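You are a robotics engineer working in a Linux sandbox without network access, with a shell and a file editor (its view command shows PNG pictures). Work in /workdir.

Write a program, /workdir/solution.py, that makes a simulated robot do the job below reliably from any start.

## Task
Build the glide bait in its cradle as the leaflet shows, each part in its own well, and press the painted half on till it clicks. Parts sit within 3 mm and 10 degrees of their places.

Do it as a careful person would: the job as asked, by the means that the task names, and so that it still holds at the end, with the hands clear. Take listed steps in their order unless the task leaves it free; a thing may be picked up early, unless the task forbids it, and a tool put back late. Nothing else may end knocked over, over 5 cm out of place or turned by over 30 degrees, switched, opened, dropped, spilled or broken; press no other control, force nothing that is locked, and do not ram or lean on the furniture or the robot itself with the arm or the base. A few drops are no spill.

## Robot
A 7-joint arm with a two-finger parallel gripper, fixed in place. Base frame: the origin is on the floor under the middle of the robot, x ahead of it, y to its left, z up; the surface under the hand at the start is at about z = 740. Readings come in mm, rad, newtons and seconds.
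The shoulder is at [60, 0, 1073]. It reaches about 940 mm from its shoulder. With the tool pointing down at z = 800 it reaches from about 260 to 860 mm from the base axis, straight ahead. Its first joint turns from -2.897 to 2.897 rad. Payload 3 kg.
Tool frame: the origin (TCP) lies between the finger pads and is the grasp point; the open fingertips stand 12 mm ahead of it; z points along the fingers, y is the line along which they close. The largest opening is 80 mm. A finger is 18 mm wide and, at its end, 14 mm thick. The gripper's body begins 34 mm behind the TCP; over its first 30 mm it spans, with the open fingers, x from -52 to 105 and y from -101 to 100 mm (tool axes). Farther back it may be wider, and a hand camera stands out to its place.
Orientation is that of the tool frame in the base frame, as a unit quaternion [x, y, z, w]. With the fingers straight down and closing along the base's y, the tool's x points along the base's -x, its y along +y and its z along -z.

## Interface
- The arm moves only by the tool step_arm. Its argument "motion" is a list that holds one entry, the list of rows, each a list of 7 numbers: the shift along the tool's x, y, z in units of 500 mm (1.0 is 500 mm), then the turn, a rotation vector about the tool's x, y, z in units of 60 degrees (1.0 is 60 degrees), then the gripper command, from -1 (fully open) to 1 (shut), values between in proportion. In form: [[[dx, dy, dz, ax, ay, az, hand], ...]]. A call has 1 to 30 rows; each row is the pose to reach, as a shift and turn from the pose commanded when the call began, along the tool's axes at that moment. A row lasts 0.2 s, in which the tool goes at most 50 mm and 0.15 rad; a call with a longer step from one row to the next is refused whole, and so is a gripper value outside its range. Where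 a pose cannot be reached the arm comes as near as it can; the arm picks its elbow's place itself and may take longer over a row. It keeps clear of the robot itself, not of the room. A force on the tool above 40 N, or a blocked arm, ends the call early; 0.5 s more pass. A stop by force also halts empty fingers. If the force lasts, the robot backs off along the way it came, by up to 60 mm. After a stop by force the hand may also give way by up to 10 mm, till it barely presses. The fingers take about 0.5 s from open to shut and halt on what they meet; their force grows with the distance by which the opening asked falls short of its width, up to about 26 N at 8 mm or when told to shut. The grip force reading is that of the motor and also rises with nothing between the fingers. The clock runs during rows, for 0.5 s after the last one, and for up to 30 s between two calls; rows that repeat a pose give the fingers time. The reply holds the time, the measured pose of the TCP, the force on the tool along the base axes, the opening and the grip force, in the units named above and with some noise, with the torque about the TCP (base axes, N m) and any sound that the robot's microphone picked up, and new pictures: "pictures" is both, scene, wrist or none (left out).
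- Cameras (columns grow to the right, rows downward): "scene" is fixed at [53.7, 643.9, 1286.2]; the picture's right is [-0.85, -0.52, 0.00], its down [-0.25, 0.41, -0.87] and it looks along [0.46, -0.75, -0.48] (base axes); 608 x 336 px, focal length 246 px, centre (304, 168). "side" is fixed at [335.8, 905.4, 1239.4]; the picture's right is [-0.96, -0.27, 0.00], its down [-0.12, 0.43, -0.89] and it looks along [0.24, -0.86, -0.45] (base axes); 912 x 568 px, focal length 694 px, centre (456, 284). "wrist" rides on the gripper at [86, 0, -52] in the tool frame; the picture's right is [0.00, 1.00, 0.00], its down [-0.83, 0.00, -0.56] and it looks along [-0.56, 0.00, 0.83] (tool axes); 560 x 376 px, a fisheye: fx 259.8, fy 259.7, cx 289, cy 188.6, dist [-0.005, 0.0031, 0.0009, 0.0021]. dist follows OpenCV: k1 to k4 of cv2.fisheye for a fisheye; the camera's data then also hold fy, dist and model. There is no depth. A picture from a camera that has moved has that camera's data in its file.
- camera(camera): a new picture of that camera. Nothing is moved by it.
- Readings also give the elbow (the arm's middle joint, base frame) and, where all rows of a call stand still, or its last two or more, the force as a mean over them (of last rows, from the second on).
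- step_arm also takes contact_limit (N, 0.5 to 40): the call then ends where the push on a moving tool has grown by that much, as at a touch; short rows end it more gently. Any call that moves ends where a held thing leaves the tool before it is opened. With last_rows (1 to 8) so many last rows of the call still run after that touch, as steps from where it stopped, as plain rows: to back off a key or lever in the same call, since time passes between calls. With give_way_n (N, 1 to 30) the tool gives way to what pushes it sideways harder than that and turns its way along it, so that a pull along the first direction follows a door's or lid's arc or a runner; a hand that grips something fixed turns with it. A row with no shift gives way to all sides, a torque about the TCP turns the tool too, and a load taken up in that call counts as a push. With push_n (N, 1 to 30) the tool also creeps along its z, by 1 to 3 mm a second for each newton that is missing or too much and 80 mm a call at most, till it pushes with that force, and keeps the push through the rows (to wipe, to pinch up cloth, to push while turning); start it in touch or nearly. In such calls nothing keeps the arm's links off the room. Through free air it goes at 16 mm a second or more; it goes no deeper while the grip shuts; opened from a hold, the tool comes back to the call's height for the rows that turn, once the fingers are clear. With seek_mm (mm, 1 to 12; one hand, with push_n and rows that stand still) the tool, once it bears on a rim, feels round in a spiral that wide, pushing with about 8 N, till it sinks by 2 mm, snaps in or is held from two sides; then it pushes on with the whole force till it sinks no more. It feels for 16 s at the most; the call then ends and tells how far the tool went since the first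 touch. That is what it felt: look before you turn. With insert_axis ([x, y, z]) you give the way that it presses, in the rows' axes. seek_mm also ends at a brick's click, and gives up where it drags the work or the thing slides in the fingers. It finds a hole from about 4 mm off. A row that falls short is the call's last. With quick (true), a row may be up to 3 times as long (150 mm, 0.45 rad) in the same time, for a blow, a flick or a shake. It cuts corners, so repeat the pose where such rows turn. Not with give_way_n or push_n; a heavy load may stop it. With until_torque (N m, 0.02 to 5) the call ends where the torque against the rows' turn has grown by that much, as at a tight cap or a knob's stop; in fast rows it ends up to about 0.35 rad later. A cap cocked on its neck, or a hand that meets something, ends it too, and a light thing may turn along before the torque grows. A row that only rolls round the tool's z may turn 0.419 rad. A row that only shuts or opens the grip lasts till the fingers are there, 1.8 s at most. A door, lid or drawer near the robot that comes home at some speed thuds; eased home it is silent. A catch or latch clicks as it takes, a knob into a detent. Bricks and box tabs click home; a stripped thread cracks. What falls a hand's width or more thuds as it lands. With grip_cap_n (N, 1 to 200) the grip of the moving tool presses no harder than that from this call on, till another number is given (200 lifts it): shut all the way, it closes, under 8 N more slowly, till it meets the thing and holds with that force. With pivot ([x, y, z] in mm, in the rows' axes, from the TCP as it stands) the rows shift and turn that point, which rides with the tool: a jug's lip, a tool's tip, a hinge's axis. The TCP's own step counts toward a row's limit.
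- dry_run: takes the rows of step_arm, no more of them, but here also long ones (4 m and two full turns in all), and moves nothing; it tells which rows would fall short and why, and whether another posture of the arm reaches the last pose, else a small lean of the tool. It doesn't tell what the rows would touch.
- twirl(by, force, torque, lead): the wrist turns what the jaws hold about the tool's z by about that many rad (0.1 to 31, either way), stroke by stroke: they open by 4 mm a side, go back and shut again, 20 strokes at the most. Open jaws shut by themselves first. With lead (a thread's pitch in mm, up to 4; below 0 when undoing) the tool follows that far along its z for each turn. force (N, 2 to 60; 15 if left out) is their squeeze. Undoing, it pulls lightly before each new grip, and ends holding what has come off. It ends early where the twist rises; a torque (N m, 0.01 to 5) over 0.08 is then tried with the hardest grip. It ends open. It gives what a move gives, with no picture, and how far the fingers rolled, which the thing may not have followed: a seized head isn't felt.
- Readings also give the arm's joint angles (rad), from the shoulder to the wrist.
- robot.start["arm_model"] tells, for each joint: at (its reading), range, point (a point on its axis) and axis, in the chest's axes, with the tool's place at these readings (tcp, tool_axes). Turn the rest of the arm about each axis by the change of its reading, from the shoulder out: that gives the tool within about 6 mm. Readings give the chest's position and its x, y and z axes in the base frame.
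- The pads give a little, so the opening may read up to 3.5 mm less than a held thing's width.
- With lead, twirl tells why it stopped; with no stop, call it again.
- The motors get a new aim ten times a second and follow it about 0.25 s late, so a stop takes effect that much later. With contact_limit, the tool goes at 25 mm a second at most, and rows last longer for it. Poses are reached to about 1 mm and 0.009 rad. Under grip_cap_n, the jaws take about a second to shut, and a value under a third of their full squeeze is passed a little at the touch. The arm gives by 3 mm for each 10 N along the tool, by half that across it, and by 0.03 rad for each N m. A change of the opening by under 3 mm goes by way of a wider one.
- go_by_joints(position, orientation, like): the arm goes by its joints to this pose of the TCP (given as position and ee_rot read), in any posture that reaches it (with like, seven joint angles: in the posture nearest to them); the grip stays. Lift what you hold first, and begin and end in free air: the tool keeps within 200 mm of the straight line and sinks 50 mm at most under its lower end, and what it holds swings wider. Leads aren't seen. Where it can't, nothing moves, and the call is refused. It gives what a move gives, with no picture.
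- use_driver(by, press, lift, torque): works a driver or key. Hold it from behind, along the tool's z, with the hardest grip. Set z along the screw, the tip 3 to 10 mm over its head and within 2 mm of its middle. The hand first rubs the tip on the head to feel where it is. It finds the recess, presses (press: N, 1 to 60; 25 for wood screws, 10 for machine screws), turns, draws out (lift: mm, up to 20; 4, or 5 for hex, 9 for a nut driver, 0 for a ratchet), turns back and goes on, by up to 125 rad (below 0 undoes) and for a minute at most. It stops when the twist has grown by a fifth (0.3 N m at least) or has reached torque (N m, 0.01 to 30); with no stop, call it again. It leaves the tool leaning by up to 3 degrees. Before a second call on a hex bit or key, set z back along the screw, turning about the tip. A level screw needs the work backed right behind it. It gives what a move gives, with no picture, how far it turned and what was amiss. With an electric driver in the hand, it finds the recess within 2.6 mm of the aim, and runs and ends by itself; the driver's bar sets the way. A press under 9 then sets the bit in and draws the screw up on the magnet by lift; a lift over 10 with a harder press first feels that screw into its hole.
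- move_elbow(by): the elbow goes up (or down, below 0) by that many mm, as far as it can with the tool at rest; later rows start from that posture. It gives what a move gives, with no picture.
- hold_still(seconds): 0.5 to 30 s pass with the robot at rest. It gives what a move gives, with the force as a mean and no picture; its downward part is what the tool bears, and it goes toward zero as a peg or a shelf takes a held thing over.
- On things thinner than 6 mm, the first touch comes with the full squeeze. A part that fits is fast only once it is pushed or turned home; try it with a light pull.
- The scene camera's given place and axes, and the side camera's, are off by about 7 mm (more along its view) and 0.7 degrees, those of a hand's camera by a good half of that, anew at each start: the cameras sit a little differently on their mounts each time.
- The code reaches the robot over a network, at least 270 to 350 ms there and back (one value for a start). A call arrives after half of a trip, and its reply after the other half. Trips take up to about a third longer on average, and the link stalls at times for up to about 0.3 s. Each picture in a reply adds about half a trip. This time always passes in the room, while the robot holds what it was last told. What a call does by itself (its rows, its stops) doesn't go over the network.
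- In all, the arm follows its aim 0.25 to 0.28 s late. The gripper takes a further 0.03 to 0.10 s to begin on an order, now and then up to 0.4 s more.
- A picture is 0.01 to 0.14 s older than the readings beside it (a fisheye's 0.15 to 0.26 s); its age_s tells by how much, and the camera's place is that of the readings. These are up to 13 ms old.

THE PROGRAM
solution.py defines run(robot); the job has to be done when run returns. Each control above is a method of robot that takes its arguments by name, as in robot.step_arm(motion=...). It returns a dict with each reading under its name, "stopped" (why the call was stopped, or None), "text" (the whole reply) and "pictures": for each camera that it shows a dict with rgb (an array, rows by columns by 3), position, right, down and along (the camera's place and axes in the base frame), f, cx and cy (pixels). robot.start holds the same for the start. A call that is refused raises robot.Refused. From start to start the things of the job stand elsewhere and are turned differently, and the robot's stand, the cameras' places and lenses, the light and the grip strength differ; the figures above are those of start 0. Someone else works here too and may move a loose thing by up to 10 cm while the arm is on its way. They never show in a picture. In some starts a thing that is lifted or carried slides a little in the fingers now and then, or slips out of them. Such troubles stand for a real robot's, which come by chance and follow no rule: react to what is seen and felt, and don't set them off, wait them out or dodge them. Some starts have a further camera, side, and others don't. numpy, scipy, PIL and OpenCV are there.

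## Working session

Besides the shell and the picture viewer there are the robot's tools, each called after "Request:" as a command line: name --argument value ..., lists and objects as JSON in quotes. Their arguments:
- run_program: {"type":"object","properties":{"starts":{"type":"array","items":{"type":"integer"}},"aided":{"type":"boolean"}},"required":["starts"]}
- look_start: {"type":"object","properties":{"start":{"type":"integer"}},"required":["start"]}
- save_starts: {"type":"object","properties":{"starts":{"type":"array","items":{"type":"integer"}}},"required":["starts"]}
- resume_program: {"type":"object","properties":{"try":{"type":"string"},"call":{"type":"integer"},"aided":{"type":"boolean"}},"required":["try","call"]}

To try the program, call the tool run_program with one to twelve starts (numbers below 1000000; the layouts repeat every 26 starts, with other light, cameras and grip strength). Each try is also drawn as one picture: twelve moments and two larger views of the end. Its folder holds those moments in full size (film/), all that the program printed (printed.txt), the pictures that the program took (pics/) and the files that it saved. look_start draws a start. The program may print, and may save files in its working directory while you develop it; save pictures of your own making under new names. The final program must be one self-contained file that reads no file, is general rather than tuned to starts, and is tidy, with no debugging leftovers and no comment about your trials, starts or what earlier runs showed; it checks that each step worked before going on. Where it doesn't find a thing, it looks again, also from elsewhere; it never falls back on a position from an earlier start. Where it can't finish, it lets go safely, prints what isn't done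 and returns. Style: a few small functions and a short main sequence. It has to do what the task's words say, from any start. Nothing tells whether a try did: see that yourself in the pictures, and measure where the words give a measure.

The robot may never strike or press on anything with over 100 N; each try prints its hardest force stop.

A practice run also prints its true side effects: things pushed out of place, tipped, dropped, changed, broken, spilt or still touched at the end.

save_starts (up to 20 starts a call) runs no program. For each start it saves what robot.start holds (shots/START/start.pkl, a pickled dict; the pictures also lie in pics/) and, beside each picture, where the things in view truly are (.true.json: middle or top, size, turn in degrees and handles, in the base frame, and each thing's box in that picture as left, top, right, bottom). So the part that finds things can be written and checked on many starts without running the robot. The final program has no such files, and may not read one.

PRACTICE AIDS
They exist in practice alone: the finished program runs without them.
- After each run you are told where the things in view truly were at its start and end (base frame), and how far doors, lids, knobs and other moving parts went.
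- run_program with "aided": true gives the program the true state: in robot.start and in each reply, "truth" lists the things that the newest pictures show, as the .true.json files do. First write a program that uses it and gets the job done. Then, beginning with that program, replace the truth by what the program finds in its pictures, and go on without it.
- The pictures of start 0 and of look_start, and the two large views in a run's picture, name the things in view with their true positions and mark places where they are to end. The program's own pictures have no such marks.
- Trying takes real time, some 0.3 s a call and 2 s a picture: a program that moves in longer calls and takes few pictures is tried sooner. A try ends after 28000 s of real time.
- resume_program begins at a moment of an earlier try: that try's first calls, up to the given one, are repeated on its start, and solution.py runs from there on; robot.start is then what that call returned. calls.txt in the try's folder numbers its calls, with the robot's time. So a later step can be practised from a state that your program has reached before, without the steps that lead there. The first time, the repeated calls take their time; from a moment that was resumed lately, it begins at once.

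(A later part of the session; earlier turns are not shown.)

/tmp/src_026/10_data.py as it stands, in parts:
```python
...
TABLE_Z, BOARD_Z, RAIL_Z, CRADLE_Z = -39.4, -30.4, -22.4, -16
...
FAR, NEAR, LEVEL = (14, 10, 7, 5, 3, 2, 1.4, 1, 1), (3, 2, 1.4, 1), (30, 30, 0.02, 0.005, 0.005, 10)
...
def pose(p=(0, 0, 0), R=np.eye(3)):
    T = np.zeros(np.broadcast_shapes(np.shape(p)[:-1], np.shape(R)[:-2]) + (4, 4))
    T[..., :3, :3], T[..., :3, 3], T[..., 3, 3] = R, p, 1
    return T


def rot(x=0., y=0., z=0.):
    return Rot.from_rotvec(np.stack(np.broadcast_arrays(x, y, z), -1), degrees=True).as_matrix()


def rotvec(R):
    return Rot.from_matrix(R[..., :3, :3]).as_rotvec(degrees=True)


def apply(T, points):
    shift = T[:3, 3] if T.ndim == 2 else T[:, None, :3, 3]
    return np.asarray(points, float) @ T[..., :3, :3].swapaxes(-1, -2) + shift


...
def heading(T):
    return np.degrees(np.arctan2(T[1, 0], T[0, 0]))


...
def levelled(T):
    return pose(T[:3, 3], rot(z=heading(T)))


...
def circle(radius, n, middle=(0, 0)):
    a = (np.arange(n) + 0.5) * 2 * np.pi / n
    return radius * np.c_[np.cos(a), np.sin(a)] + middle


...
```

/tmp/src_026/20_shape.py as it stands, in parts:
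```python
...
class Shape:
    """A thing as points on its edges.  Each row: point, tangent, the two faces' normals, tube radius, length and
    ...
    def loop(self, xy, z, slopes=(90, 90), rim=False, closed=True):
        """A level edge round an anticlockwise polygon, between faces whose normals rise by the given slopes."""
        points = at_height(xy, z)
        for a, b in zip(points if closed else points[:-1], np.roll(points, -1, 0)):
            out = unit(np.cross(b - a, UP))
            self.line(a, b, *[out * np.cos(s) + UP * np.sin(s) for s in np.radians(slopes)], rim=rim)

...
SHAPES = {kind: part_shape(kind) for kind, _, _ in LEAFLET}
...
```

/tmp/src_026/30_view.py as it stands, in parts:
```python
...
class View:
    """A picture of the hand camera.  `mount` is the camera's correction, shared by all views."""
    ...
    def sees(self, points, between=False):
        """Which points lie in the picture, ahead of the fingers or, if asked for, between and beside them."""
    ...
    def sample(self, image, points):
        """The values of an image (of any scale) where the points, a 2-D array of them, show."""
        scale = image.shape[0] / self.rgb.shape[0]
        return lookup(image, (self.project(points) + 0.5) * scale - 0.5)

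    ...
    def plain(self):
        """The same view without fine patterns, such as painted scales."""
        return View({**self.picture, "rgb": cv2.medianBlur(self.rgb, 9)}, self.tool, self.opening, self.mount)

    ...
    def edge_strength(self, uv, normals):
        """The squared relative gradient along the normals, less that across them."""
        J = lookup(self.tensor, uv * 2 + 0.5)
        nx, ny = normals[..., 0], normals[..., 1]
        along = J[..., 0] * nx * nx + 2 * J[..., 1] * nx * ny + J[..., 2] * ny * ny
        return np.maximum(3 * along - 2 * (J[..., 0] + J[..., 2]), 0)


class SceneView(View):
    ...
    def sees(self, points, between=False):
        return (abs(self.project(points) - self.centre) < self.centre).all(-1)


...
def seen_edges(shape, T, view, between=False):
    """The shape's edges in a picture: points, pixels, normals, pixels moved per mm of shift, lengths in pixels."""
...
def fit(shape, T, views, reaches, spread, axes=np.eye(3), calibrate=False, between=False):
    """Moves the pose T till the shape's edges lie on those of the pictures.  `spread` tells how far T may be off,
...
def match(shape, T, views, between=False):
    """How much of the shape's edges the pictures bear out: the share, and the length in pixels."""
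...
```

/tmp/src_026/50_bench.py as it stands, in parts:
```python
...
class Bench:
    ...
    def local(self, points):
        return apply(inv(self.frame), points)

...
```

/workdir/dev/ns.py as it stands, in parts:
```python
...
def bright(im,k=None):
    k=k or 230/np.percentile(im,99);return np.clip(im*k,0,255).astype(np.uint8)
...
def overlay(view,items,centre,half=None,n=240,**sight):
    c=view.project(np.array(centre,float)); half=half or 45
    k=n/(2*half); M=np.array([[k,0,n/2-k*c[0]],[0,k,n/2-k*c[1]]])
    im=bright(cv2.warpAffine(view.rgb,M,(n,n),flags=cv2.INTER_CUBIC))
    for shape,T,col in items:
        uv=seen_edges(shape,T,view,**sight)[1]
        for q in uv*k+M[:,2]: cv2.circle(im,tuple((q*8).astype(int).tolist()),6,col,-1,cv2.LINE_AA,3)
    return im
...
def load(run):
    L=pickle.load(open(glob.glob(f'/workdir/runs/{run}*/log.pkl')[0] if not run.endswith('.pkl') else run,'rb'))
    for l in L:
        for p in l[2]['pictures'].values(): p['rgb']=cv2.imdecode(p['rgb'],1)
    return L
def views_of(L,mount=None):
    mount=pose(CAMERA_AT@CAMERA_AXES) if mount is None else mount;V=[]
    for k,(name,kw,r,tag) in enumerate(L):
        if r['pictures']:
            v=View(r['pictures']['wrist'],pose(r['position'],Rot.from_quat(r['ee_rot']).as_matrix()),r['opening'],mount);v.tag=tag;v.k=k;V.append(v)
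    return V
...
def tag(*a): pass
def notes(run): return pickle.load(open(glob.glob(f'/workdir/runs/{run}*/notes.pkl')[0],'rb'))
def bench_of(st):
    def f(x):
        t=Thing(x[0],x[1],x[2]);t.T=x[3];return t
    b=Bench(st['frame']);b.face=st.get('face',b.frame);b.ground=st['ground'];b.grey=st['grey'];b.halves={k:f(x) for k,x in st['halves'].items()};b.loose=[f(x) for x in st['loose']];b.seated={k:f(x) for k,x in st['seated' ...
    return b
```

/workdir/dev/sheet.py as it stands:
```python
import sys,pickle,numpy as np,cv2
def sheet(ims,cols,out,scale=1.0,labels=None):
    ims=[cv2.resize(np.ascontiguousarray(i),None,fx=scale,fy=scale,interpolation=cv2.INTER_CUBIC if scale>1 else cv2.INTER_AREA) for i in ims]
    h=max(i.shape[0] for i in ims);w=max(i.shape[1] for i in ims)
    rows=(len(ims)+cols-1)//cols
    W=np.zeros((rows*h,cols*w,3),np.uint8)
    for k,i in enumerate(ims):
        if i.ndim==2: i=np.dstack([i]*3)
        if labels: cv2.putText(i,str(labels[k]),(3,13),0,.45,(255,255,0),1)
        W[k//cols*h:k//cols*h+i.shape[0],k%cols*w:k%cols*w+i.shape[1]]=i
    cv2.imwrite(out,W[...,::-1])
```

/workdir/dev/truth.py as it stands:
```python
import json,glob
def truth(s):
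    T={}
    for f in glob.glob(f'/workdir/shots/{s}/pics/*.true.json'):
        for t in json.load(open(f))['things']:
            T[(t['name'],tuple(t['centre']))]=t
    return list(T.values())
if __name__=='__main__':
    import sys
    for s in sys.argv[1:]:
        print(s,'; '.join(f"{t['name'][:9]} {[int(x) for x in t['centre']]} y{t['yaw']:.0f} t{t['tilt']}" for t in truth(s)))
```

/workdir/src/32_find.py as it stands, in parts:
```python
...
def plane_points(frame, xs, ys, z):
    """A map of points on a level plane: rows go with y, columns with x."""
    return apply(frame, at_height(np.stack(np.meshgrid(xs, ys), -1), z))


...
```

```bash
cd /workdir; for d in runs/0*; do [ -f $d/notes.txt ] && echo "$d $(grep 'located painted' $d/notes.txt | head -2 | sed 's/(.*//; s/.*half//' | tr '\n' ' ' | tr -s ' ') $(grep ' pull ' $d/notes.txt | head -1| tr -s ' ' | cut -c1-45)"; done; grep -v " off " runs/028_start74/notes.txt | grep -E "pulling|located p|lowered" | cut -c1-150; grep -h "half hover" runs/02[1-6]*/notes.txt | wc -l
```

```text
runs/012_start3  
runs/013_start15  [765.1 242.8 769.2] [ -0.5 1.8 -94.2] [768.9 200.2 737.9] [ -8.2 11.4 -89.5]  
runs/013_start3  
runs/013_start7  
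runs/013_start9  [541.2 616.2 733.8] [ -1.5 3.1 -42.1] [541. 619.9 730.4] [ -8.3 5. -41.7]  
runs/015_start15  [763.8 205.2 748.8] [ 0. -0. -89.5] [754.4 199.4 756.7] [ -0. -0. -89.8]  6 t1071 pull [-65.5 -61.1 -56.7 -52.3 -47.9 -
runs/016_start0  [ 0.8 198.5 -30.4] [-0. 0. 0.18] [ 0.3 197.7 -30.4] [ 0. -0. -1.3]  100 t333 pull [-30.6 -26.2 -21.8 -17.4 -13. -
runs/016_start15  [ 0.2 194.7 -22.4] [-0. -0. -0.04] [ 0.3 194.4 -22.4] [-0. -0. -0.23]  143 t518 pull [-27.7 -23.3 -18.9 -14.5 -10.1 
runs/017_start15  
runs/018_start0  
runs/018_start15  
runs/018_start3  
runs/019_start0  
runs/019_start15  
runs/020_start0  
runs/020_start15  
runs/021_start26  [ -2.5 194.9 -22.4] [-0. -0. -0.26] [ -0.2 194.7 -22.4] [-0. -0. -0.07]  438 t1356 pull [-18.2 -13.8 -9.4 -5. -0.6 3.8
runs/021_start27  [ -2.7 195.2 -22.4] [-0. -0. -0.54] [ -1.8 195.4 -22.4] [-0. -0. -0.48]  758 t2184 pull [-13.1 -8.7 -4.3 0.1 4.5 8.9 1
runs/021_start28  [ -3.8 195. -22.4] [-0. -0. -0.28]  
runs/021_start30  [ -2.9 195.1 -22.4] [-0. -0. -0.24] [ -2.4 195.3 -22.4] [-0. -0. -0.21]  393 t1254 pull [-25.4 -21. -16.6 -12.2 -7.8 -
runs/021_start32  [ -2.3 195.9 -22.4] [-0. -0. -0.11] [ 0.4 195.6 -22.4] [-0. -0. 0.03]  363 t1193 pull [-6.3 -1.9 2.5 6.9 11.3 15.7 2
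runs/021_start37  [ -3.1 195. -22.4] [-0. -0. -0.23]  
runs/022_start27  
runs/022_start30  
runs/022_start32  
runs/023_start29  [ -2.3 194.7 -22.4] [-0. -0. -0.25] [ 0.5 194.7 -22.4] [-0. -0. 0.45]  473 t1712 pull [-11.4 -7. -2.6 1.8 6.2 10.6 1
runs/023_start31  [ -4.4 195.2 -22.4] [-0. -0. -0.17] [ -0.6 195. -22.4] [-0. -0. 0.2]  342 t1013 pull [-32.1 -27.7 -23.3 -18.9 -14.5
runs/023_start33  [ -3.2 195.3 -22.4] [-0. -0. 0.23] [ -1.4 195.1 -22.4] [-0. -0. 0.33]  415 t1487 pull [-16.8 -12.4 -8. -3.6 0.8 5.2 
runs/023_start34  [ -5.8 195.7 -22.4] [-0. -0. 0.1] [ -4.3 195.9 -22.4] [-0. -0. 0.23]  387 t1193 pull [-7.4 -3. 1.4 5.8 10.2 14.6 19
runs/023_start42  [ -0.3 195.4 -22.4] [-0. -0. 0.05] [ 0.1 195.2 -22.4] [-0. -0. 0.1]  438 t1340 pull [-18.2 -13.8 -9.4 -5. -0.6 3.8
runs/023_start50  
runs/024_start14  [ -1.9 194.5 -22.4] [-0. -0. -0.16]  
runs/024_start24  [ -1.3 194.4 -22.4] [-0. -0. -0.] [ -0.3 194.3 -22.4] [-0. -0. 0.02]  683 t2625 pull [-8.5 -4.1 0.3 4.7 9.1 13.5 17
runs/026_start61  [ -3.5 195.9 -22.4] [-0. -0. -0.48] [ -2.4 196.2 -22.4] [-0. -0. -0.47]  387 t1308 pull [-17.4 -13. -8.6 -4.2 0.2 4.6 
runs/026_start62  [ -3.8 195.4 -22.4] [-0. -0. -0.18]  
runs/026_start64  [ -1.5 195.3 -22.4] [-0. -0. -0.38]  
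runs/026_start65  [ -3. 195.2 -22.4] [-0. -0. 0.06] [ -2.5 195.1 -22.4] [-0. -0. 0.03]  662 t4112 pull [-2.8 1.6 6. 10.4 14.8 19.2 23
runs/026_start66  [ -4.9 195.5 -22.4] [-0. -0. 0.05] [ -4.3 195.8 -22.4] [-0. -0. -0.03]  341 t1213 pull [-10. -5.6 -1.2 3.2 7.6 12. 16
runs/026_start67  [ -2. 195.6 -22.4] [-0. -0. -0.39] [ 1. 195.4 -22.4] [-0. -0. -0.15]  312 t1044 pull [-27.7 -23.3 -18.9 -14.5 -10.1
runs/026_start69  [ -2.4 195. -22.4] [-0. -0. -0.32] [ -2.5 195.2 -22.4] [-0. -0. -0.36]  352 t1109 pull [-4.6 -0.2 4.2 8.6 13. 17.4 21
runs/026_start70  [ -1.3 195.6 -22.4] [-0. -0. -0.08]  
runs/026_start71  [ -2.8 195.6 -22.4] [-0. -0. 0.22] [ -1.6 195.6 -22.4] [-0. 0. 0.39]  428 t1346 pull [-39.2 -34.8 -30.4 -26. -21.6 
runs/026_start72  [ -3.1 194.9 -22.4] [-0. -0. -0.48] [ -0.7 194.7 -22.4] [-0. -0. -0.2]  338 t1075 pull [-24.3 -19.9 -15.5 -11.1 -6.7 
runs/026_start73  [-16.6 192.2 -22.4] [-0. -0. 1.9] [-17. 192.1 -22.4] [-0. -0. 2.]  429 t1800 pull [-1.8 2.5 6.9 11.3 15.7 20.1 2
runs/026_start74  [-83.4 202. -22.4] [-0. -0. 1.7] [-81. 201.5 -23.1] [-4.9 -3.9 0.6]  479 t1810 pull [-56.3 -51.9 -47.5 -43.1 -38.7
runs/028_start65  [ -0.8 195.4 -22.4] [-0. -0. 0.06]  
runs/028_start74  [-83.4 202. -22.4] [-0. -0. 2.2] [-82.1 201.3 -23.2] [-5.5 -3.8 1.1]  
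23 t85 lowered [-0.2  -0.02  0.57] (-1.50 1.20 2.60) False
34 t128 located painted half [-83.4 202.  -22.4] [-0.  -0.   2.2] (0.43 0.44 0.80 0.55 0.51 0.50 0.68 0.44 0.77 0.44 0.41 0.40)
62 t223 located painted half [-82.1 201.3 -23.2] [-5.5 -3.8  1.1] (0.85 0.54 0.79 0.52 0.56 0.44 0.66 0.51 0.80 0.54 0.50 0.46)
66 t237 lowered [-0.12 -0.04 -0.54] (0.20 0.10 -0.70) False
68 t241 pulling [-99.  236.6 -16.2] [-0.2  1.8 -0.2] [ 30.2 -29.8 -40. ]
69 t243 pulling [-98.3 235.9 -15. ] [0.4 9.6 0.6] [ 159.9   21.1 -290. ]
77 t265 located painted half [-82.  201.1 -23.1] [-5.7 -3.6  1.2] (0.85 0.54 0.83 0.53 0.54 0.45 0.66 0.49 0.80 0.55 0.50 0.47)
81 t278 lowered [-0.14 -0.91  0.05] (-0.70 -0.80 0.60) False
83 t282 pulling [-97.5 236.5 -15.3] [1.1 2.4 0.3] [  39.9   20.3 -120. ]
84 t284 pulling [-97.9 231.4 -14.1] [-0.6  0.3  2.4] [ -0.7 110.  -50. ]
85 t286 pulling [-97.7 230.5 -14.2] [-0.8  8.8  2.4] [ 89.3 100.6 140. ]
93 t308 located painted half [-82.9 196.6 -23.5] [-5.6 -3.2  0.8] (0.84 0.40 0.82 0.54 0.55 0.49 0.65 0.55 0.81 0.55 0.51 0.48)
97 t321 lowered [ 1.2 -1.5 -0.7] (-0.30 0.10 0.40) False
99 t325 pulling [-98.1 234.2 -14.2] [-0.   2.   3.3] [  49.3  110.3 -110. ]
100 t327 pulling [-98.4 231.  -14.1] [0.3 4.6 3.6] [ 39.1 140.3 -90. ]
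101 t329 pulling [-98.7 230.5 -14. ] [-0.7 17.6  0.3] [179.2 121.2 410. ]
102 t331 pulling [-99.3 226.8 -14. ] [-2.5 18.6  0.1] [179.5  71.2 580. ]
103 t333 pulling [-99.6 223.6 -13.2] [-2.  21.1 -0.3] [189.5  81.3 630. ]
111 t355 located painted half [-85.  189.1 -22.4] [-0.  -0.   2.8] (0.84 0.50 0.84 0.58 0.55 0.49 0.63 0.47 0.81 0.55 0.50 0.45)
50
```

```bash
cd /workdir; for d in runs/019* runs/02[0-6]*; do [ -f $d/notes.txt ] && { echo "== $d"; awk '/ pull /{p=1} p' $d/notes.txt | grep -E "half hover|in hand|lowered|pressed|TROUBLE" | tr -s ' ' | sed 's/^[0-9]* t[0-9]* //; s/stopped.*//' | cut -c1-62 | head -9 | tr '\n' ';'; echo; }; done | cut -c1-480
```

```text
== runs/019_start0

== runs/019_start15

== runs/020_start0

== runs/020_start15

== runs/021_start26
lowered [-0.19 -0.35 -0.41] (0.10 -0.40 0.10) False;half hover [-0.19 -0.33 -0. ] -0.13 (0.84 692.52);in hand [-1.2 0.1 -0. ] [-0. 1.1 0.5] 3.43 0.51 0.75 56.20;lowered [-0.1 0.2 -1.6] (0.40 0.30 -0.80) False;pressed (-15 -1 16.60) -0.67 (-8.60 -3.70 24.70) None;
== runs/021_start27
lowered [ 0.32 -0.11 -0.48] (0.50 0.50 -0.90) False;half hover [ 1.2 -0.5 -0. ] 0.14 (0.80 707.70);in hand [-0.04 -0.03 -0.11] [-0. 1.3 0.4] 3.52 0.55 0.75 56.80;lowered [ 0.45 0.16 -0.13] (-0.20 0.00 -0.90) False;pressed (-15 -1 16.60) -0.85 (-8.30 -5.90 22.60) None;
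== runs/021_start28

== runs/021_start30
lowered [-0.24 -0.7 -0.63] (0.80 -0.40 0.70) False;half hover [ 2.1 -0.7 0. ] 0.14 (0.86 694.36);in hand [6.2 0.2 1. ] [-0.05 -0.55 0.6 ] 6.86 0.57 0.77 56.40;lowered [0.7 0.8 4.1] (-0.30 1.00 -0.80) True;in hand [ 1.9 0.1 -0.3] [0.1 1.1 0.1] 3.72 0.52 0.80 56.40;lowered [-0.1 0.23 -0.61] (0.10 0.20 -1.70) False;pressed (-15 -1 16.60) -0.61 (-7.70 -2.40 20.30) None;
== runs/021_start32
half hover [ 1. -0.5 0. ] -0.07 (0.80 706.94);in hand [ 1.1 -0. 0.2] [-0.05 0.69 0.42] 2.49 0.54 0.80 56.50;lowered [ 0.89 0.04 -0.04] (-0.30 -0.10 -0.30) False;pressed (-15 -1 16.60) -0.75 (-1.20 -2.50 19.70) None;
== runs/021_start37

== runs/022_start27

== runs/022_start30

== runs/022_start32

== runs/023_start29
lowered [ 0.6 -0.2 -1.8] (0.00 0.50 -0.70) False;half hover [ 1. -0.7 -0. ] 0.04 (0.79 688.31);TROUBLE painted half ;half hover [ 2. -0.8 -0. ] 0.15 (0.80 688.71);in hand -0.43 0.53 0.74 56.80;lowered [0.9 1.1 4.7] (0.00 0.30 0.80) True;in hand -0.00 0.52 0.74 56.80;lowered [-0.28 -0.2 0.03] (0.60 0.00 -0.60) False;pressed (-15 -1 16.60) -0.46 (-6.70 -2.00 22.20) None;
== runs/023_start31
lowered [ 0.4 -0.4 1.9] (0.00 0.90 -0.20) False;half hover [-0.35 -0.46 -0. ] -0.21 (0.81 681.41);in hand -0.11 0.56 0.84 56.60;lowered [-0.47 0.39 0.44] (-0.20 -0.50 -1.80) False;pressed (-15 -1 16.60) -0.54 (-7.40 -1.60 24.00) None;
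== runs/023_start33
lowered [ 2.2 0.1 -0.9] (0.10 -0.20 -0.80) False;half hover [ 2. -0.7 -0. ] 0.09 (0.80 660.39);in hand -0.41 0.48 0.76 56.40;lowered [1.2 0.4 4.1] (0.30 0.50 -0.60) True;in hand 0.60 0.74 0.76 56.40;lowered [-0.3 1.2 -0.4] (0.50 0.70 -0.40) False;pressed (-15 -1 16.60) -0.66 (0.20 0.10 -0.50) ;
== runs/023_start34
half hover [ 2.7 -1.1 -0. ] 0.11 (0.80 669.96);in hand -0.33 0.45 0.80 56.30;lowered [-0.84 0.52 -0.16] (0.10 -0.40 -1.40) False;pressed (-15 -1 16.60) -0.78 (-6.70 -1.30 18.80) None;
== runs/023_start42
lowered [-0.1 0.4 -1.6] (-0.50 0.80 0.00) False;half hover [ 0.58 -0.15 -0. ] -0.05 (0.78 706.81);in hand -0.64 0.53 0.78 56.40;lowered [-0.49 0.17 0.05] (0.00 -0.60 -0.80) False;pressed (-15 -1 16.60) -0.93 (-2.80 -6.20 18.00) None;
== runs/023_start50

== runs/024_start14

== runs/024_start24
half hover [ 0.25 -0.47 -0. ] 0.04 (0.85 685.82);in hand -0.04 0.56 0.85 56.50;lowered [-0.75 0.73 -0.36] (0.40 -0.10 -1.10) False;pressed (-15 -1 16.60) -0.40 (-2.60 -5.70 21.80) None;
== runs/026_start61
lowered [0.4 1.3 0.8] (0.00 -0.10 1.00) False;half hover [ 3. -1. 0.] 0.15 (0.71 685.93);in hand -0.52 0.53 0.72 56.50;lowered [ 0.2 -0. 5.4] (-0.90 0.60 -0.70) True;in hand -0.04 0.50 0.73 56.50;lowered [ 0.1 -0.73 -0.77] (0.00 1.00 -0.90) False;pressed (-15 -1 16.60) -0.29 (-4.90 -5.60 21.60) None;
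== runs/026_start62

== runs/026_start64

== runs/026_start65
half hover [ 1.3 -0.7 0. ] 0.05 (0.81 693.56);in hand -0.40 0.53 0.74 56.20;lowered [ 0.31 0.57 -0.4 ] (0.00 -0.10 -0.30) False;pressed (-15 -1 16.60) -0.57 (-7.70 -0.40 24.80) None;
== runs/026_start66
lowered [ 0.6 -0.1 -1.3] (-1.00 -0.50 -0.50) False;half hover [ 2.4 -1.3 0. ] 0.35 (0.77 654.56);in hand 0.06 0.52 0.74 56.60;lowered [-0.2 0.6 4.9] (0.40 1.10 1.60) True;in hand -0.03 0.55 0.75 56.60;lowered [-0.2 0.6 5. ] (-0.50 0.00 0.30) True;in hand 0.06 0.52 0.74 56.60;lowered [ 1.3 -0.6 5.1] (-0.10 -0.10 0.40) True;lowered [1.5 0.4 5. ] (0.10 0.80 0.30) True;
== runs/026_start67
lowered [-0.1 -0.7 -0.42] (0.10 0.30 1.30) False;half hover [ 0.05 -0.23 -0. ] -0.11 (0.88 708.39);in hand -0.19 0.57 0.79 56.40;lowered [-0.05 -0.1 -0.2 ] (0.00 0.40 -0.50) False;pressed (-15 -1 16.60) -0.68 (-4.70 -3.10 19.00) None;
== runs/026_start69
half hover [ 2.3 -0.9 -0. ] 0.21 (0.75 696.62);in hand -0.14 0.66 0.75 56.40;lowered [0.7 0.6 2. ] (0.30 -0.10 0.20) True;pressed (-15 -1 16.60) 3.96 (0.30 -0.40 -0.20) ;pressed (-85 -3 16.60) -0.83 (-7.00 -2.00 19.30) None;
== runs/026_start70

== runs/026_start71
lowered [ 0.79 -0.98 -0.61] (0.30 0.10 -0.70) False;half hover [-0.29 -0.49 -0. ] -0.20 (0.82 693.43);in hand 0.14 0.49 0.76 56.10;lowered [ 0.16 -0.46 -0.33] (1.00 0.00 -1.20) False;pressed (-15 -1 16.60) -0.37 (-10.30 -0.90 25.10) None;
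== runs/026_start72
lowered [-0.26 -0.34 -0.16] (0.50 0.40 -0.10) False;half hover [ 1.8 -0.8 -0. ] -0.02 (0.84 693.52);in hand -0.28 0.61 0.71 56.70;lowered [-0.25 0.66 0.06] (0.30 -0.70 -1.40) False;pressed (-15 -1 16.60) -0.87 (-7.70 -1.80 22.00) None;
== runs/026_start73
half hover [ 1.4 -0.5 -0. ] -0.02 (0.82 721.32);in hand 0.07 0.70 0.79 56.50;lowered [0.01 0.85 0.96] (-0.20 0.40 -0.80) False;pressed (-15 -1 16.60) -0.41 (-4.40 -4.40 20.00) None;
== runs/026_start74
lowered [ 0.8 -0.06 -0.98] (-0.50 -0.30 0.10) False;lowered [ 0.8 0.03 -0.28] (0.00 -0.20 0.40) False;lowered [ 0.56 -0.46 -0.67] (0.80 0.30 0.30) False;lowered [-0.09 -0.3 -0.48] (0.20 0.40 0.30) False;lowered [ 0.4 0.4 -1. ] (-0.20 0.00 -0.10) False;lowered [ 0.73 0.07 -0.68] (0.20 0.70 0.70) False;lowered [ 0.17 -0.02 -0.39] (-0.30 0.00 0.30) False;lowered [ 0.56 0.25 -0.79] (0.70 -0.20 0.20) False;lowered [-0.6 -0.3 1.7] (-1.20 0.50 0.60) True;
```

```bash
cd /workdir; ls -la runs/*/log.pkl | awk '{print $5/1e6, $9}' | tr '\n' ';'; echo; awk '/ pull /{p=1} p' runs/026_start66/notes.txt | grep -E "lowered|pressed|off|located" | tr -s ' '| cut -c1-100 | tail -32; ls runs/026_start61/pics | wc -l; ls runs/026_start61/pics | tail -4; ls runs/026_start61
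```

```text
10.7904 runs/004_start0/log.pkl;7.60729 runs/006_start3/log.pkl;6.62036 runs/008_start0/log.pkl;6.7717 runs/008_start12/log.pkl;6.70443 runs/008_start19/log.pkl;6.83335 runs/008_start9/log.pkl;0.312639 runs/009_start3/log.pkl;0.511345 runs/010_start3/log.pkl;0.416991 runs/011_start3/log.pkl;16.2415 runs/012_start3/log.pkl;38.2259 runs/013_start15/log.pkl;37.0163 runs/013_start7/log.pkl;0.471527 runs/014_start3/log.pkl;5.89158 runs/015_start15/log.pkl;24.7268 runs/016_start0/log.pkl;33.1453 runs/016_start15/log.pkl;14.4079 runs/017_start15/log.pkl;15.9374 runs/018_start0/log.pkl;39.2592 runs/018_start15/log.pkl;11.3653 runs/019_start0/log.pkl;7.00748 runs/019_start15/log.pkl;12.5542 runs/020_start0/log.pkl;12.9585 runs/020_start15/log.pkl;21.651 runs/021_start28/log.pkl;0.764118 runs/023_start50/log.pkl;13.3286 runs/028_start65/log.pkl;19.9957 runs/028_start74/log.pkl;
347 t1236 off [-1. 0.3 -1.2] [ 0.12 -0.18 0.18]
348 t1239 off [ 0.83 0.43 -0.82] [ 0.18 -0.09 -0.31]
349 t1243 off [-0.2 -2.3 -0.1] [0. 0. 0.35]
350 t1248 off [-0. 1.4 -0.8] [ 0.04 -0.16 -0.09]
351 t1251 off [-0.6 -0.7 1.3] [ 0.04 -0.16 -0.09]
352 t1254 off [-0.6 1.1 -0.2] [-0. 0.12 -0.15]
352 t1254 located painted half [ -4.9 191.3 -22.4] [ 0. -0. -0.9] (0.78 0.49 0.81 0.58 0.51 0.52 0.5
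354 t1268 off [-0.26 0.86 -0.16] [ 0.08 -0.08 0.21]
357 t1277 off [ 2. -1.4 1.7] [-0.24 -0.08 0.01]
358 t1279 off [ 0.45 -0.14 -0.44] [ 0.24 -0.08 0.01]
359 t1281 off [0.4 1.1 0.7] [ 0.24 -0.08 0.01]
360 t1283 lowered [-0.2 0.6 4.9] (0.40 1.10 1.60) True
361 t1285 off [-1.7 0.4 0.8] [-0.16 0.16 0.01]
362 t1287 off [-0.65 0.46 -0.07] [-0.16 0.16 0.01]
363 t1289 lowered [-0.2 0.6 5. ] (-0.50 0.00 0.30) True
364 t1291 off [-0.25 -0.54 -0.17] [-0.16 0.16 0.01]
365 t1293 off [ 0.3 0.06 -0.23] [ 0.16 -0.33 0.01]
366 t1295 lowered [ 1.3 -0.6 5.1] (-0.10 -0.10 0.40) True
367 t1296 off [ 0.25 -0.34 -0.03] [-0.16 0.32 0.01]
368 t1298 lowered [1.5 0.4 5. ] (0.10 0.80 0.30) True
369 t1300 off [ 0.51 -0.04 -0.13] [ 0.33 -0. 0.01]
370 t1301 lowered [ 0.91 -0.04 -0.63] (-0.70 1.00 -0.80) False
372 t1305 off [ 0.64 -0.9 -0.33] [-0.16 -0. 0.01]
373 t1309 off [0.03 0.94 0.1 ] [-0.12 -0. 0.1 ]
376 t1317 pressed (-15 -1 16.60) -0.30 (-7.30 0.30 22.20) None
377 t1319 off [ 0.53 0.04 -0.5 ] [-0.12 -0.12 -0.01]
378 t1322 off [-0.61 -0.18 0.04] [-0.03 0.03 -0.08]
379 t1326 off [ 1.6 -1.4 0.7] [0.12 0.12 0.31]
380 t1330 off [-1.4 -0.8 -1.5] [ 0.11 -0.2 -0.33]
381 t1334 off [ 0.6 -0.2 -1.5] [-0.19 0.11 0.27]
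382 t1337 off [-1.1 0.8 1.5] [ 0.16 -0.15 0.09]
382 t1337 located painted half [ 0.23 -0.25 0.59] [ 0. -0. 0.64] (0.84 0.53 0.58 0.52 0.98 0.63 0.42
0
calls.txt
film.png
notes.pkl
notes.txt
printed.txt
solution.pyls: cannot access 'runs/026_start61/pics': No such file or directory
ls: cannot access 'runs/026_start61/pics': No such file or directory
```

```bash
cd /workdir; cat > /tmp/h.py <<'E'
exec(open('/workdir/dev/ns.py').read())
sh=SHAPES['painted half'];ims=[]
for run in ('021_start28','028_start65','016_start15','018_start15','013_start7'):
    try: N,S=notes(run)
    except Exception as e: print(run,e);continue
    if not S: print(run,'no state');continue
    b=bench_of(S[0]);V=views_of(load(run),S[0]['mount'])
    W=[v for v in V if v.tag=='painted half'][:5];C=[v for v in V if v.tag=='cal']
    if not W or not C: print(run,'no views');continue
    L=fit(SHAPES['lower half'],b.frame@pose((0,103,-6.4)),C,FAR,(30,30,10,2,2,10))
    true=levelled(L)@pose((0,92,-16))
    T=b.halves['painted half'].T
    print(run,'lower',b.local(L[:3,3]),'located-true',apply(inv(true),T[:3,3]),heading(inv(true)@T))
    print('  profile',[round(float(match(sh,true@pose((x,0,0)),W)[0]),3) for x in range(-6,7,1)])
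    for x in (-6,0,6):
        F=fit(sh,true@pose((x,0,0)),W,FAR,LEVEL);print('  from',x,apply(inv(true),F[:3,3]),heading(inv(true)@F).round(2),end='')
    print()
    if len(ims)<2: ims.append(np.vstack([np.hstack([overlay(v,[(sh,true,(0,255,0))],apply(true,(x,-4,5)),30,240) for v in W]) for x in (-138,138)]))
cv2.imwrite('/tmp/a.png',np.vstack(ims)[...,::-1])
E
python3 /tmp/h.py
```

```text
021_start28 lower [ -0.4  102.3   -5.92] located-true [-3.33  0.72 -0.48] -0.31511385943171616
  profile [0.653, 0.66, 0.658, 0.666, 0.677, 0.694, 0.691, 0.685, 0.659, 0.619, 0.585, 0.553, 0.519]
  from -6 [-3.54  0.58  0.  ] -0.34  from 0 [-3.53  0.58  0.  ] -0.34  from 6 [-3.53  0.58 -0.  ] -0.34
028_start65 lower [ -0.28 102.6   -5.32] located-true [-0.42  0.77 -1.08] 0.03392144199585804
  profile [0.663, 0.676, 0.687, 0.698, 0.713, 0.729, 0.731, 0.711, 0.684, 0.645, 0.61, 0.576, 0.551]
  from -6 [-1.64  0.48 -0.  ] -0.04  from 0 [-1.62  0.47 -0.  ] -0.04  from 6 [-1.6   0.47 -0.  ] -0.04
016_start15 lower [ -0.1  102.43  -6.08] located-true [ 0.07  0.27 -0.33] 0.12113535366735036
  profile [0.599, 0.614, 0.637, 0.678, 0.714, 0.74, 0.748, 0.742, 0.706, 0.659, 0.627, 0.593, 0.567]
  from -6 [ 0.04 -0.05 -0.01] 0.05  from 0 [ 0.04 -0.05 -0.01] 0.05  from 6 [ 0.04 -0.05 -0.01] 0.05
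018_start15 no views
013_start7 no views
```

View /tmp/a.png

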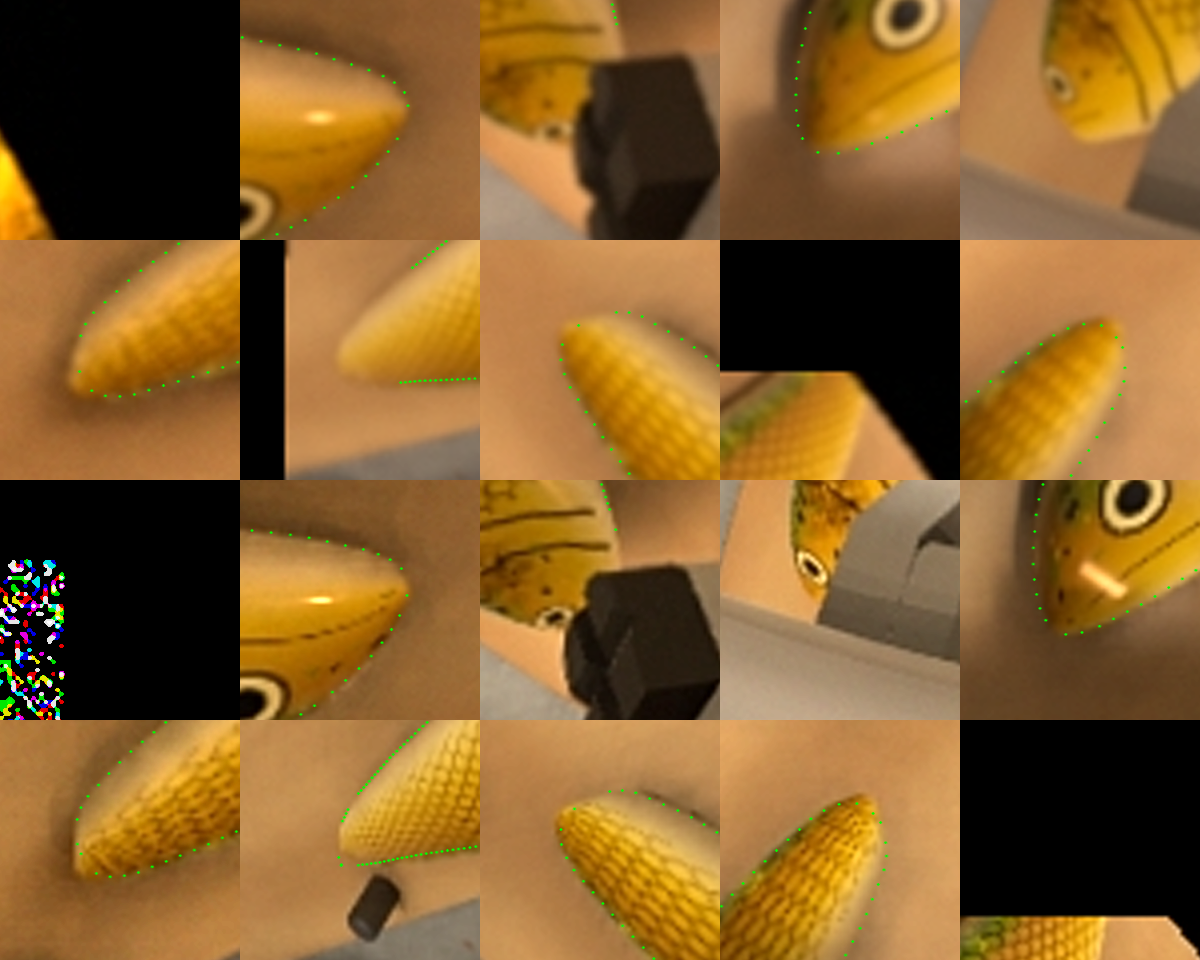

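```bash
cd /workdir; cat > /tmp/h0.py <<'E'
exec(open('/workdir/dev/ns.py').read())
D=[]
for run in ('021_start28','028_start65','016_start15','028_start74','016_start0'):
    N,S=notes(run)
    if not S: continue
    b=bench_of(S[0]);V=views_of(load(run),S[0]['mount'])
    W=[v for v in V if v.tag=='painted half'];C=[v for v in V if v.tag=='cal']
    print(run,[v.k for v in W],[(v.k,v.tag) for v in V if v.tag=='half hover'])
    if not C: continue
    L=fit(SHAPES['lower half'],b.frame@pose((0,103,-6.4)),C,FAR,(30,30,10,2,2,10))
    true=levelled(L)@pose((0,92,-16))
    D.append((run,b.frame,true,[(v.picture,v.tool,v.opening,v.mount) for v in W[:10]]))
pickle.dump(D,open('/tmp/half.pkl','wb'))
for run in ('019_start0','019_start15','020_start0','020_start15','015_start15','013_start15','013_start7','012_start3'):
    V=views_of(load(run));print(run,[(v.k,v.tag[:9]) for v in V if 'half' in v.tag])
E
python3 /tmp/h0.py; cat > /tmp/h1.py <<'E'
exec(open('/workdir/dev/ns.py').read())
D=pickle.load(open('/tmp/half.pkl','rb'));sh=SHAPES['painted half']
run,frame,true,W=D[0];W=[View(*w) for w in W[:5]]
F=fit(sh,true,W,FAR,LEVEL);rows=[]
for v in W:
    P=plane_points(true,np.arange(-160,160,.27),np.arange(-40,40,.27)[::-1],0)
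    im=bright(v.sample(v.plain.rgb,P))
    for T,col in ((true,(0,255,0)),(F,(0,0,255))):
        Q=seen_edges(sh,T,v)[0];Q=apply(inv(true),Q);e=apply(inv(true),v.eye);Q=Q+(Q-e)*(Q[:,2]/(e[2]-Q[:,2]))[:,None]
        for q in Q: cv2.circle(im,(int((q[0]+160)/.27),int((40-q[1])/.27)),1,col,-1)
    rows.append(im)
cv2.imwrite('/tmp/a.png',np.vstack(rows[:5])[...,::-1])
E
python3 /tmp/h1.py
```

```text
021_start28 [30, 31, 32, 33, 34] [(16, 'half hover')]
028_start65 [19, 20, 21, 22, 23] []
016_start15 [29, 30, 31, 141, 142, 143, 149, 150, 151, 156, 157, 158, 163, 164, 165, 170, 171, 172, 200, 201, 202] [(16, 'half hover'), (153, 'half hover'), (160, 'half hover'), (167, 'half hover'), (174, 'half hover')]
028_start74 [30, 31, 32, 33, 34, 58, 59, 60, 61, 62, 73, 74, 75, 76, 77, 89, 90, 91, 92, 93, 107, 108, 109, 110, 111] [(17, 'half hover')]
016_start0 [29, 30, 31, 98, 99, 100, 106, 107, 108, 114, 115, 116, 121, 122, 123, 128, 129, 130, 135, 136, 137, 142, 143, 144, 149, 150, 151] [(16, 'half hover'), (118, 'half hover'), (125, 'half hover'), (132, 'half hover'), (139, 'half hover'), (146, 'half hover')]
019_start0 [(16, 'half hove'), (25, 'lower hal'), (26, 'lower hal'), (27, 'lower hal')]
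019_start15 [(16, 'half hove'), (25, 'lower hal'), (26, 'lower hal'), (27, 'lower hal')]
020_start0 [(16, 'half hove'), (25, 'lower hal'), (26, 'lower hal'), (27, 'lower hal')]
020_start15 [(16, 'half hove'), (25, 'lower hal'), (26, 'lower hal'), (27, 'lower hal')]
015_start15 [(4, 'painted h'), (5, 'painted h'), (6, 'painted h'), (11, 'painted h'), (12, 'painted h'), (13, 'painted h'), (15, 'half hove'), (19, 'half hove'), (21, 'half held'), (25, 'painted h'), (26, 'painted h'), (27, 'painted h'), (43, 'painted h'), (44, 'painted h'), (45, 'painted h'), (46, 'painted h')]
013_start15 [(17, 'half hove'), (26, 'half held'), (35, 'lower hal'), (36, 'lower hal'), (37, 'lower hal'), (416, 'painted h'), (417, 'painted h'), (418, 'painted h'), (419, 'painted h'), (420, 'painted h'), (421, 'painted h'), (422, 'painted h'), (423, 'painted h'), (424, 'painted h'), (425, 'painted h'), (426, 'painted h')]
013_start7 [(17, 'half hove'), (26, 'half held'), (35, 'lower hal'), (36, 'lower hal'), (37, 'lower hal')]
012_start3 [(17, 'half hove'), (22, 'half held'), (29, 'lower hal'), (30, 'lower hal'), (31, 'lower hal'), (33, 'half hove'), (39, 'half held'), (45, 'lower hal'), (46, 'lower hal'), (47, 'lower hal')]
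```

View /tmp/a.png

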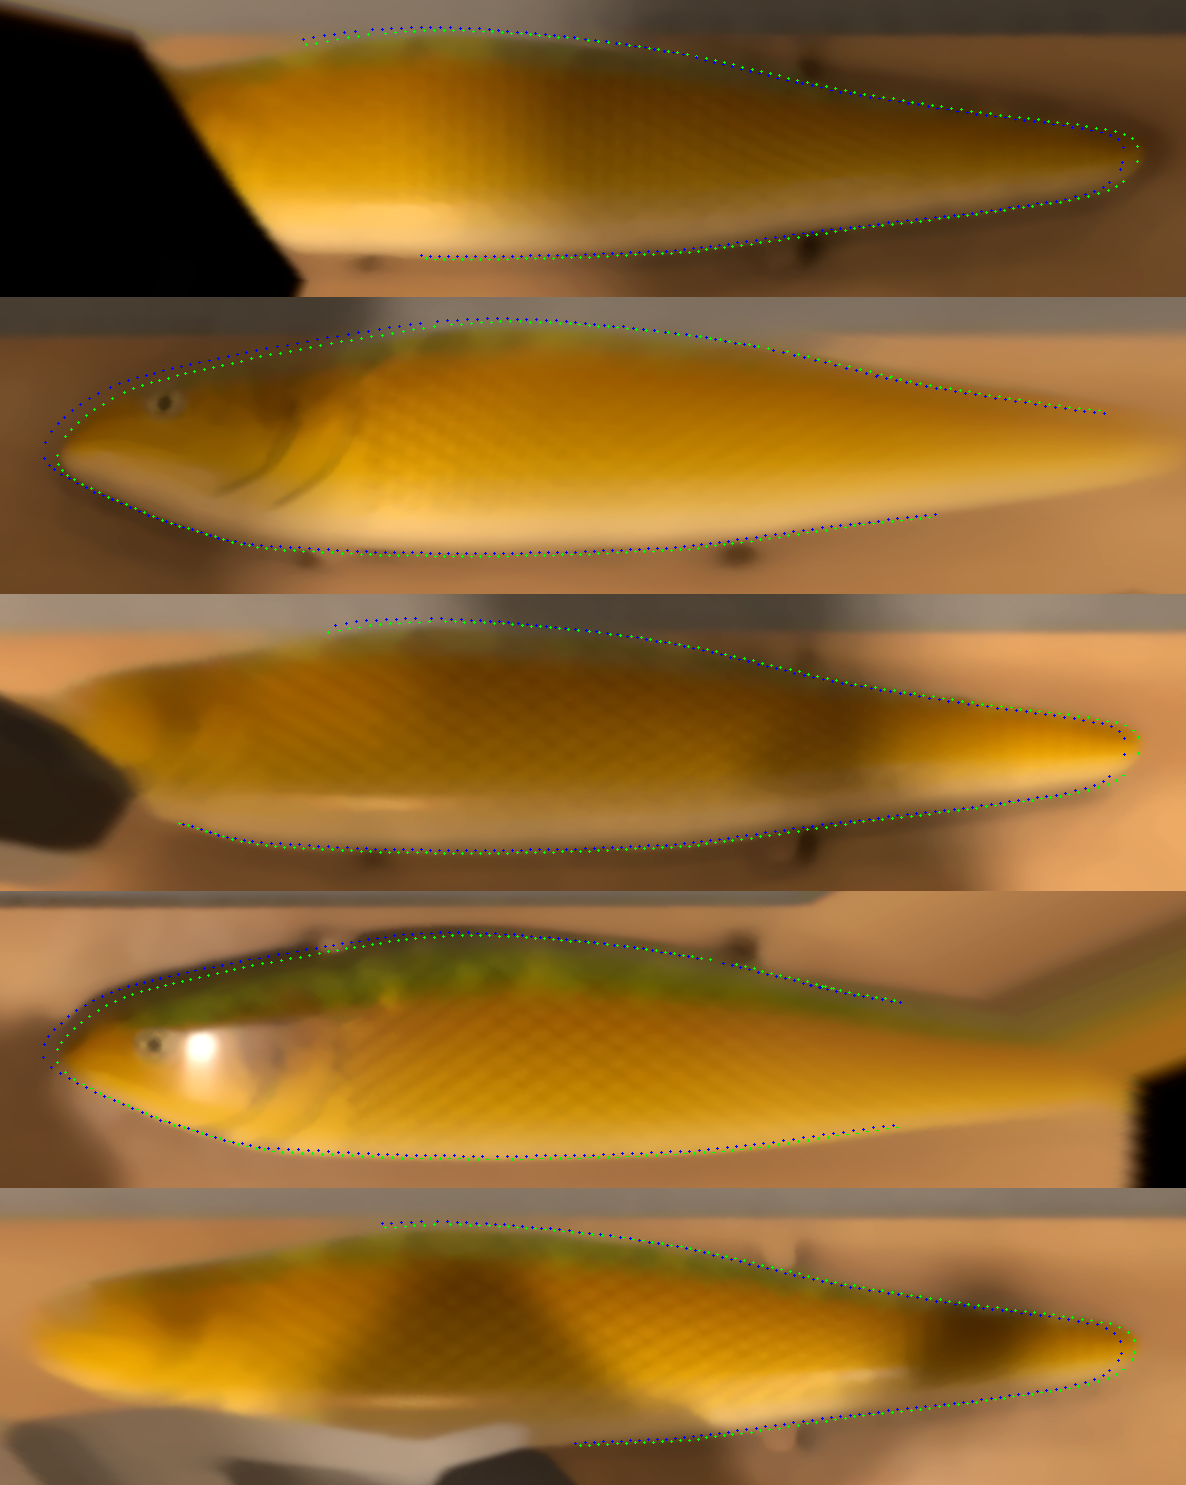

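```bash
cd /workdir; cat > /tmp/h2.py <<'E'
exec(open('/workdir/dev/ns.py').read())
D=pickle.load(open('/tmp/half.pkl','rb'));rows=[]
def ring(*rs):
    s=Shape(1.2)
    for r in rs: s.loop(circle(r,int(5*r)),0)
    return s
for run,frame,true,W in D[:3]:
    W=[View(*w) for w in W[:6]];W=[v for v in W if v.sees(apply(true,[(-116,8,12)]))[0]]
    best=[]
    for r1,r2 in product((2,2.3,2.6),(3.7,4,4.3)):
      sh=ring(r1,r2)
      for y in (5,8):
        E=fit(sh,true@pose((-116,y,14),rot(x=-15)),W,(7,5,*NEAR),(5,5,5,20,20,.1))
        best.append((match(sh,E,W)[0],r1,r2,E,sum(np.sqrt(v.edge_strength(*[a[:,None] for a in seen_edges(sh,E,v)[1:3]])).mean() for v in W)))
    best.sort(key=lambda b:-b[4])
    for s,r1,r2,E,q in best[:2]: print(run,len(W),round(s,2),round(q,2),r1,r2,apply(inv(true),E[:3,3]),rotvec(inv(true)@E))
    s,r1,r2,E,q=best[0]
    ims=[overlay(v,[(ring(r1,r2),E,(0,255,0))],E[:3,3],22,300) for v in W][:4];rows.append(np.hstack(ims+[ims[0]*0]*(4-len(ims))))
cv2.imwrite('/tmp/a.png',np.vstack(rows)[...,::-1])
E
python3 /tmp/h2.py
```

```text
021_start28 2 0.93 1.01 2.3 4.3 [-120.26    2.46   13.97] [-13.25  -0.7    0.13]
021_start28 2 0.95 0.96 2.6 4.3 [-120.3    2.6   14.1] [-19.35  -4.45   0.61]
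028_start65 2 0.98 1.66 2.6 4.3 [-119.38    2.39   15.08] [-7.09 -6.63  0.86]
028_start65 2 0.98 1.66 2.6 4.3 [-119.41    2.4    15.08] [-7.1  -5.88  0.76]
016_start15 4 0.95 3.27 2.6 4.3 [-119.22    2.35   14.66] [ -9.35 -11.7    1.59]
016_start15 4 0.92 3.19 2.3 4.3 [-119.1     2.55   14.43] [ -8.6  -11.73   1.59]
```

View /tmp/a.png

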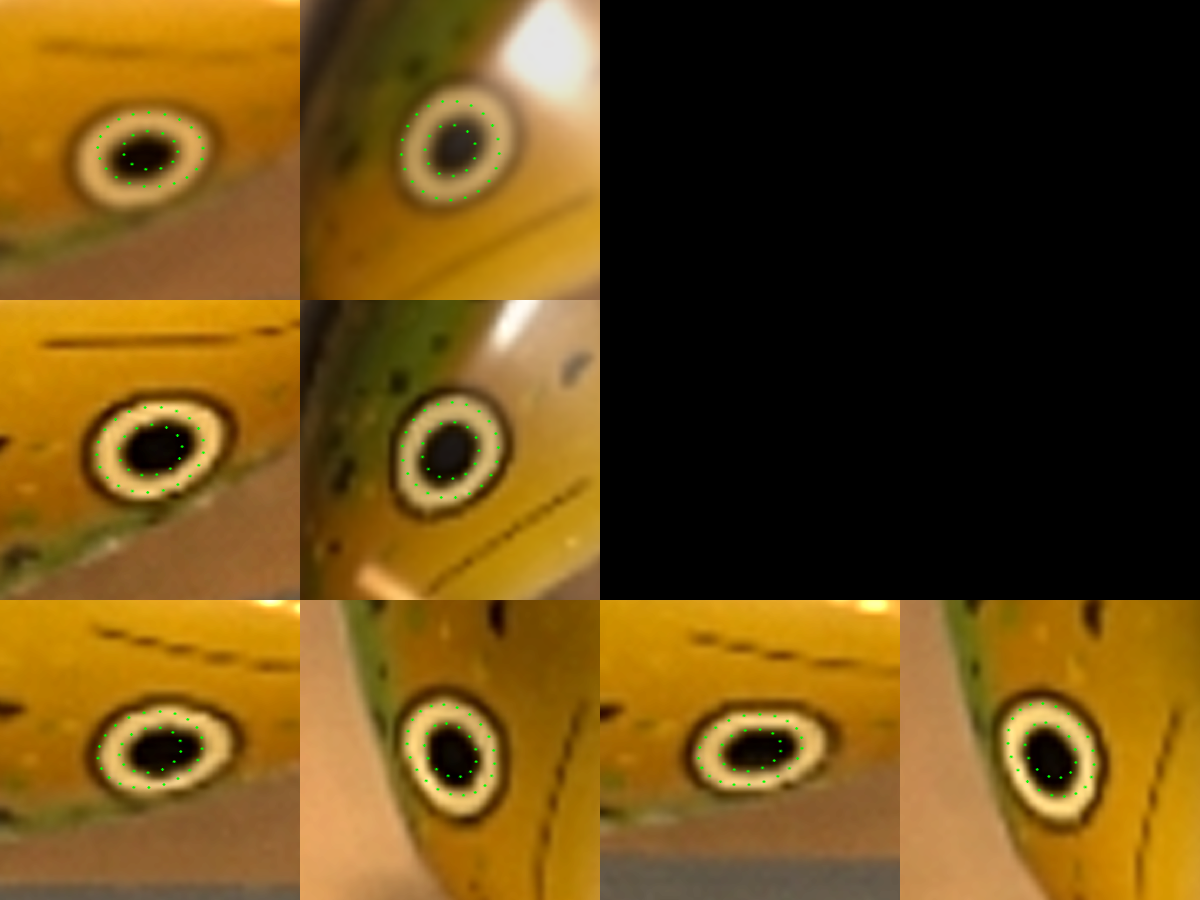

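```bash
cd /workdir; cat > /tmp/h2.py <<'E'
exec(open('/workdir/dev/ns.py').read())
D=pickle.load(open('/tmp/half.pkl','rb'));rows=[]
def ring(e,*rs):
    s=Shape(1.2)
    for r in rs: s.loop(circle(r,int(6*r))*(e,1),0)
    return s
for run,frame,true,W in D[:3]:
    W=[View(*w) for w in W[:6]];W=[v for v in W if v.sees(apply(true,[(-116,8,12)]))[0]]
    best=[]
    for e,r1,r2 in product((1.1,1.2,1.3),(2.3,2.5,2.7),(4,4.2,4.4,4.6)):
        sh=ring(e,r1,r2)
        E=fit(sh,true@pose((-119.5,2.4,14.6),rot(x=-9,y=-7)),W,NEAR,(5,5,5,20,20,.1))
        best.append((match(sh,E,W)[0],e,r1,r2,E,sum(np.sqrt(v.edge_strength(*[a[:,None] for a in seen_edges(sh,E,v)[1:3]])).mean() for v in W)))
    best.sort(key=lambda b:-b[5])
    for s,e,r1,r2,E,q in best[:3]: print(run,len(W),round(s,2),round(q,2),e,r1,r2,apply(inv(true),E[:3,3]),rotvec(inv(true)@E),'z over frame',(E-frame)[2,3]-RAIL_Z)
E
python3 /tmp/h2.py
```

```text
021_start28 2 0.99 1.28 1.2 2.3 4.4 [-119.66    2.5    14.55] [-7.   -9.61  0.36] z over frame 15.024588593001248
021_start28 2 0.99 1.27 1.2 2.5 4.4 [-119.66    2.51   14.51] [ -8.87 -10.14   0.3 ] z over frame 14.990231988318008
021_start28 2 0.99 1.26 1.3 2.3 4.2 [-119.64    2.5    14.56] [-6.06 -9.78  0.43] z over frame 15.037814401869149
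028_start65 2 1.0 2.14 1.2 2.5 4.4 [-119.85    2.42   15.  ] [ -5.73 -11.58   0.6 ] z over frame 16.077177287706625
028_start65 2 1.0 2.14 1.2 2.7 4.4 [-119.87    2.42   14.99] [ -6.84 -12.46   0.6 ] z over frame 16.063657544000783
028_start65 2 1.0 2.13 1.2 2.5 4.2 [-119.84    2.4    15.03] [-3.08 -9.82  0.61] z over frame 16.109435934408474
016_start15 4 1.0 4.01 1.2 2.7 4.4 [-120.01    2.37   14.46] [-10.8  -11.34   0.25] z over frame 14.774738984001168
016_start15 4 1.0 3.98 1.3 2.5 4.2 [-120.01    2.35   14.49] [ -7.8  -12.67   0.56] z over frame 14.80886016225454
016_start15 4 1.0 3.98 1.2 2.5 4.4 [-120.      2.38   14.42] [ -9.84 -11.03   0.29] z over frame 14.735270831982142
```

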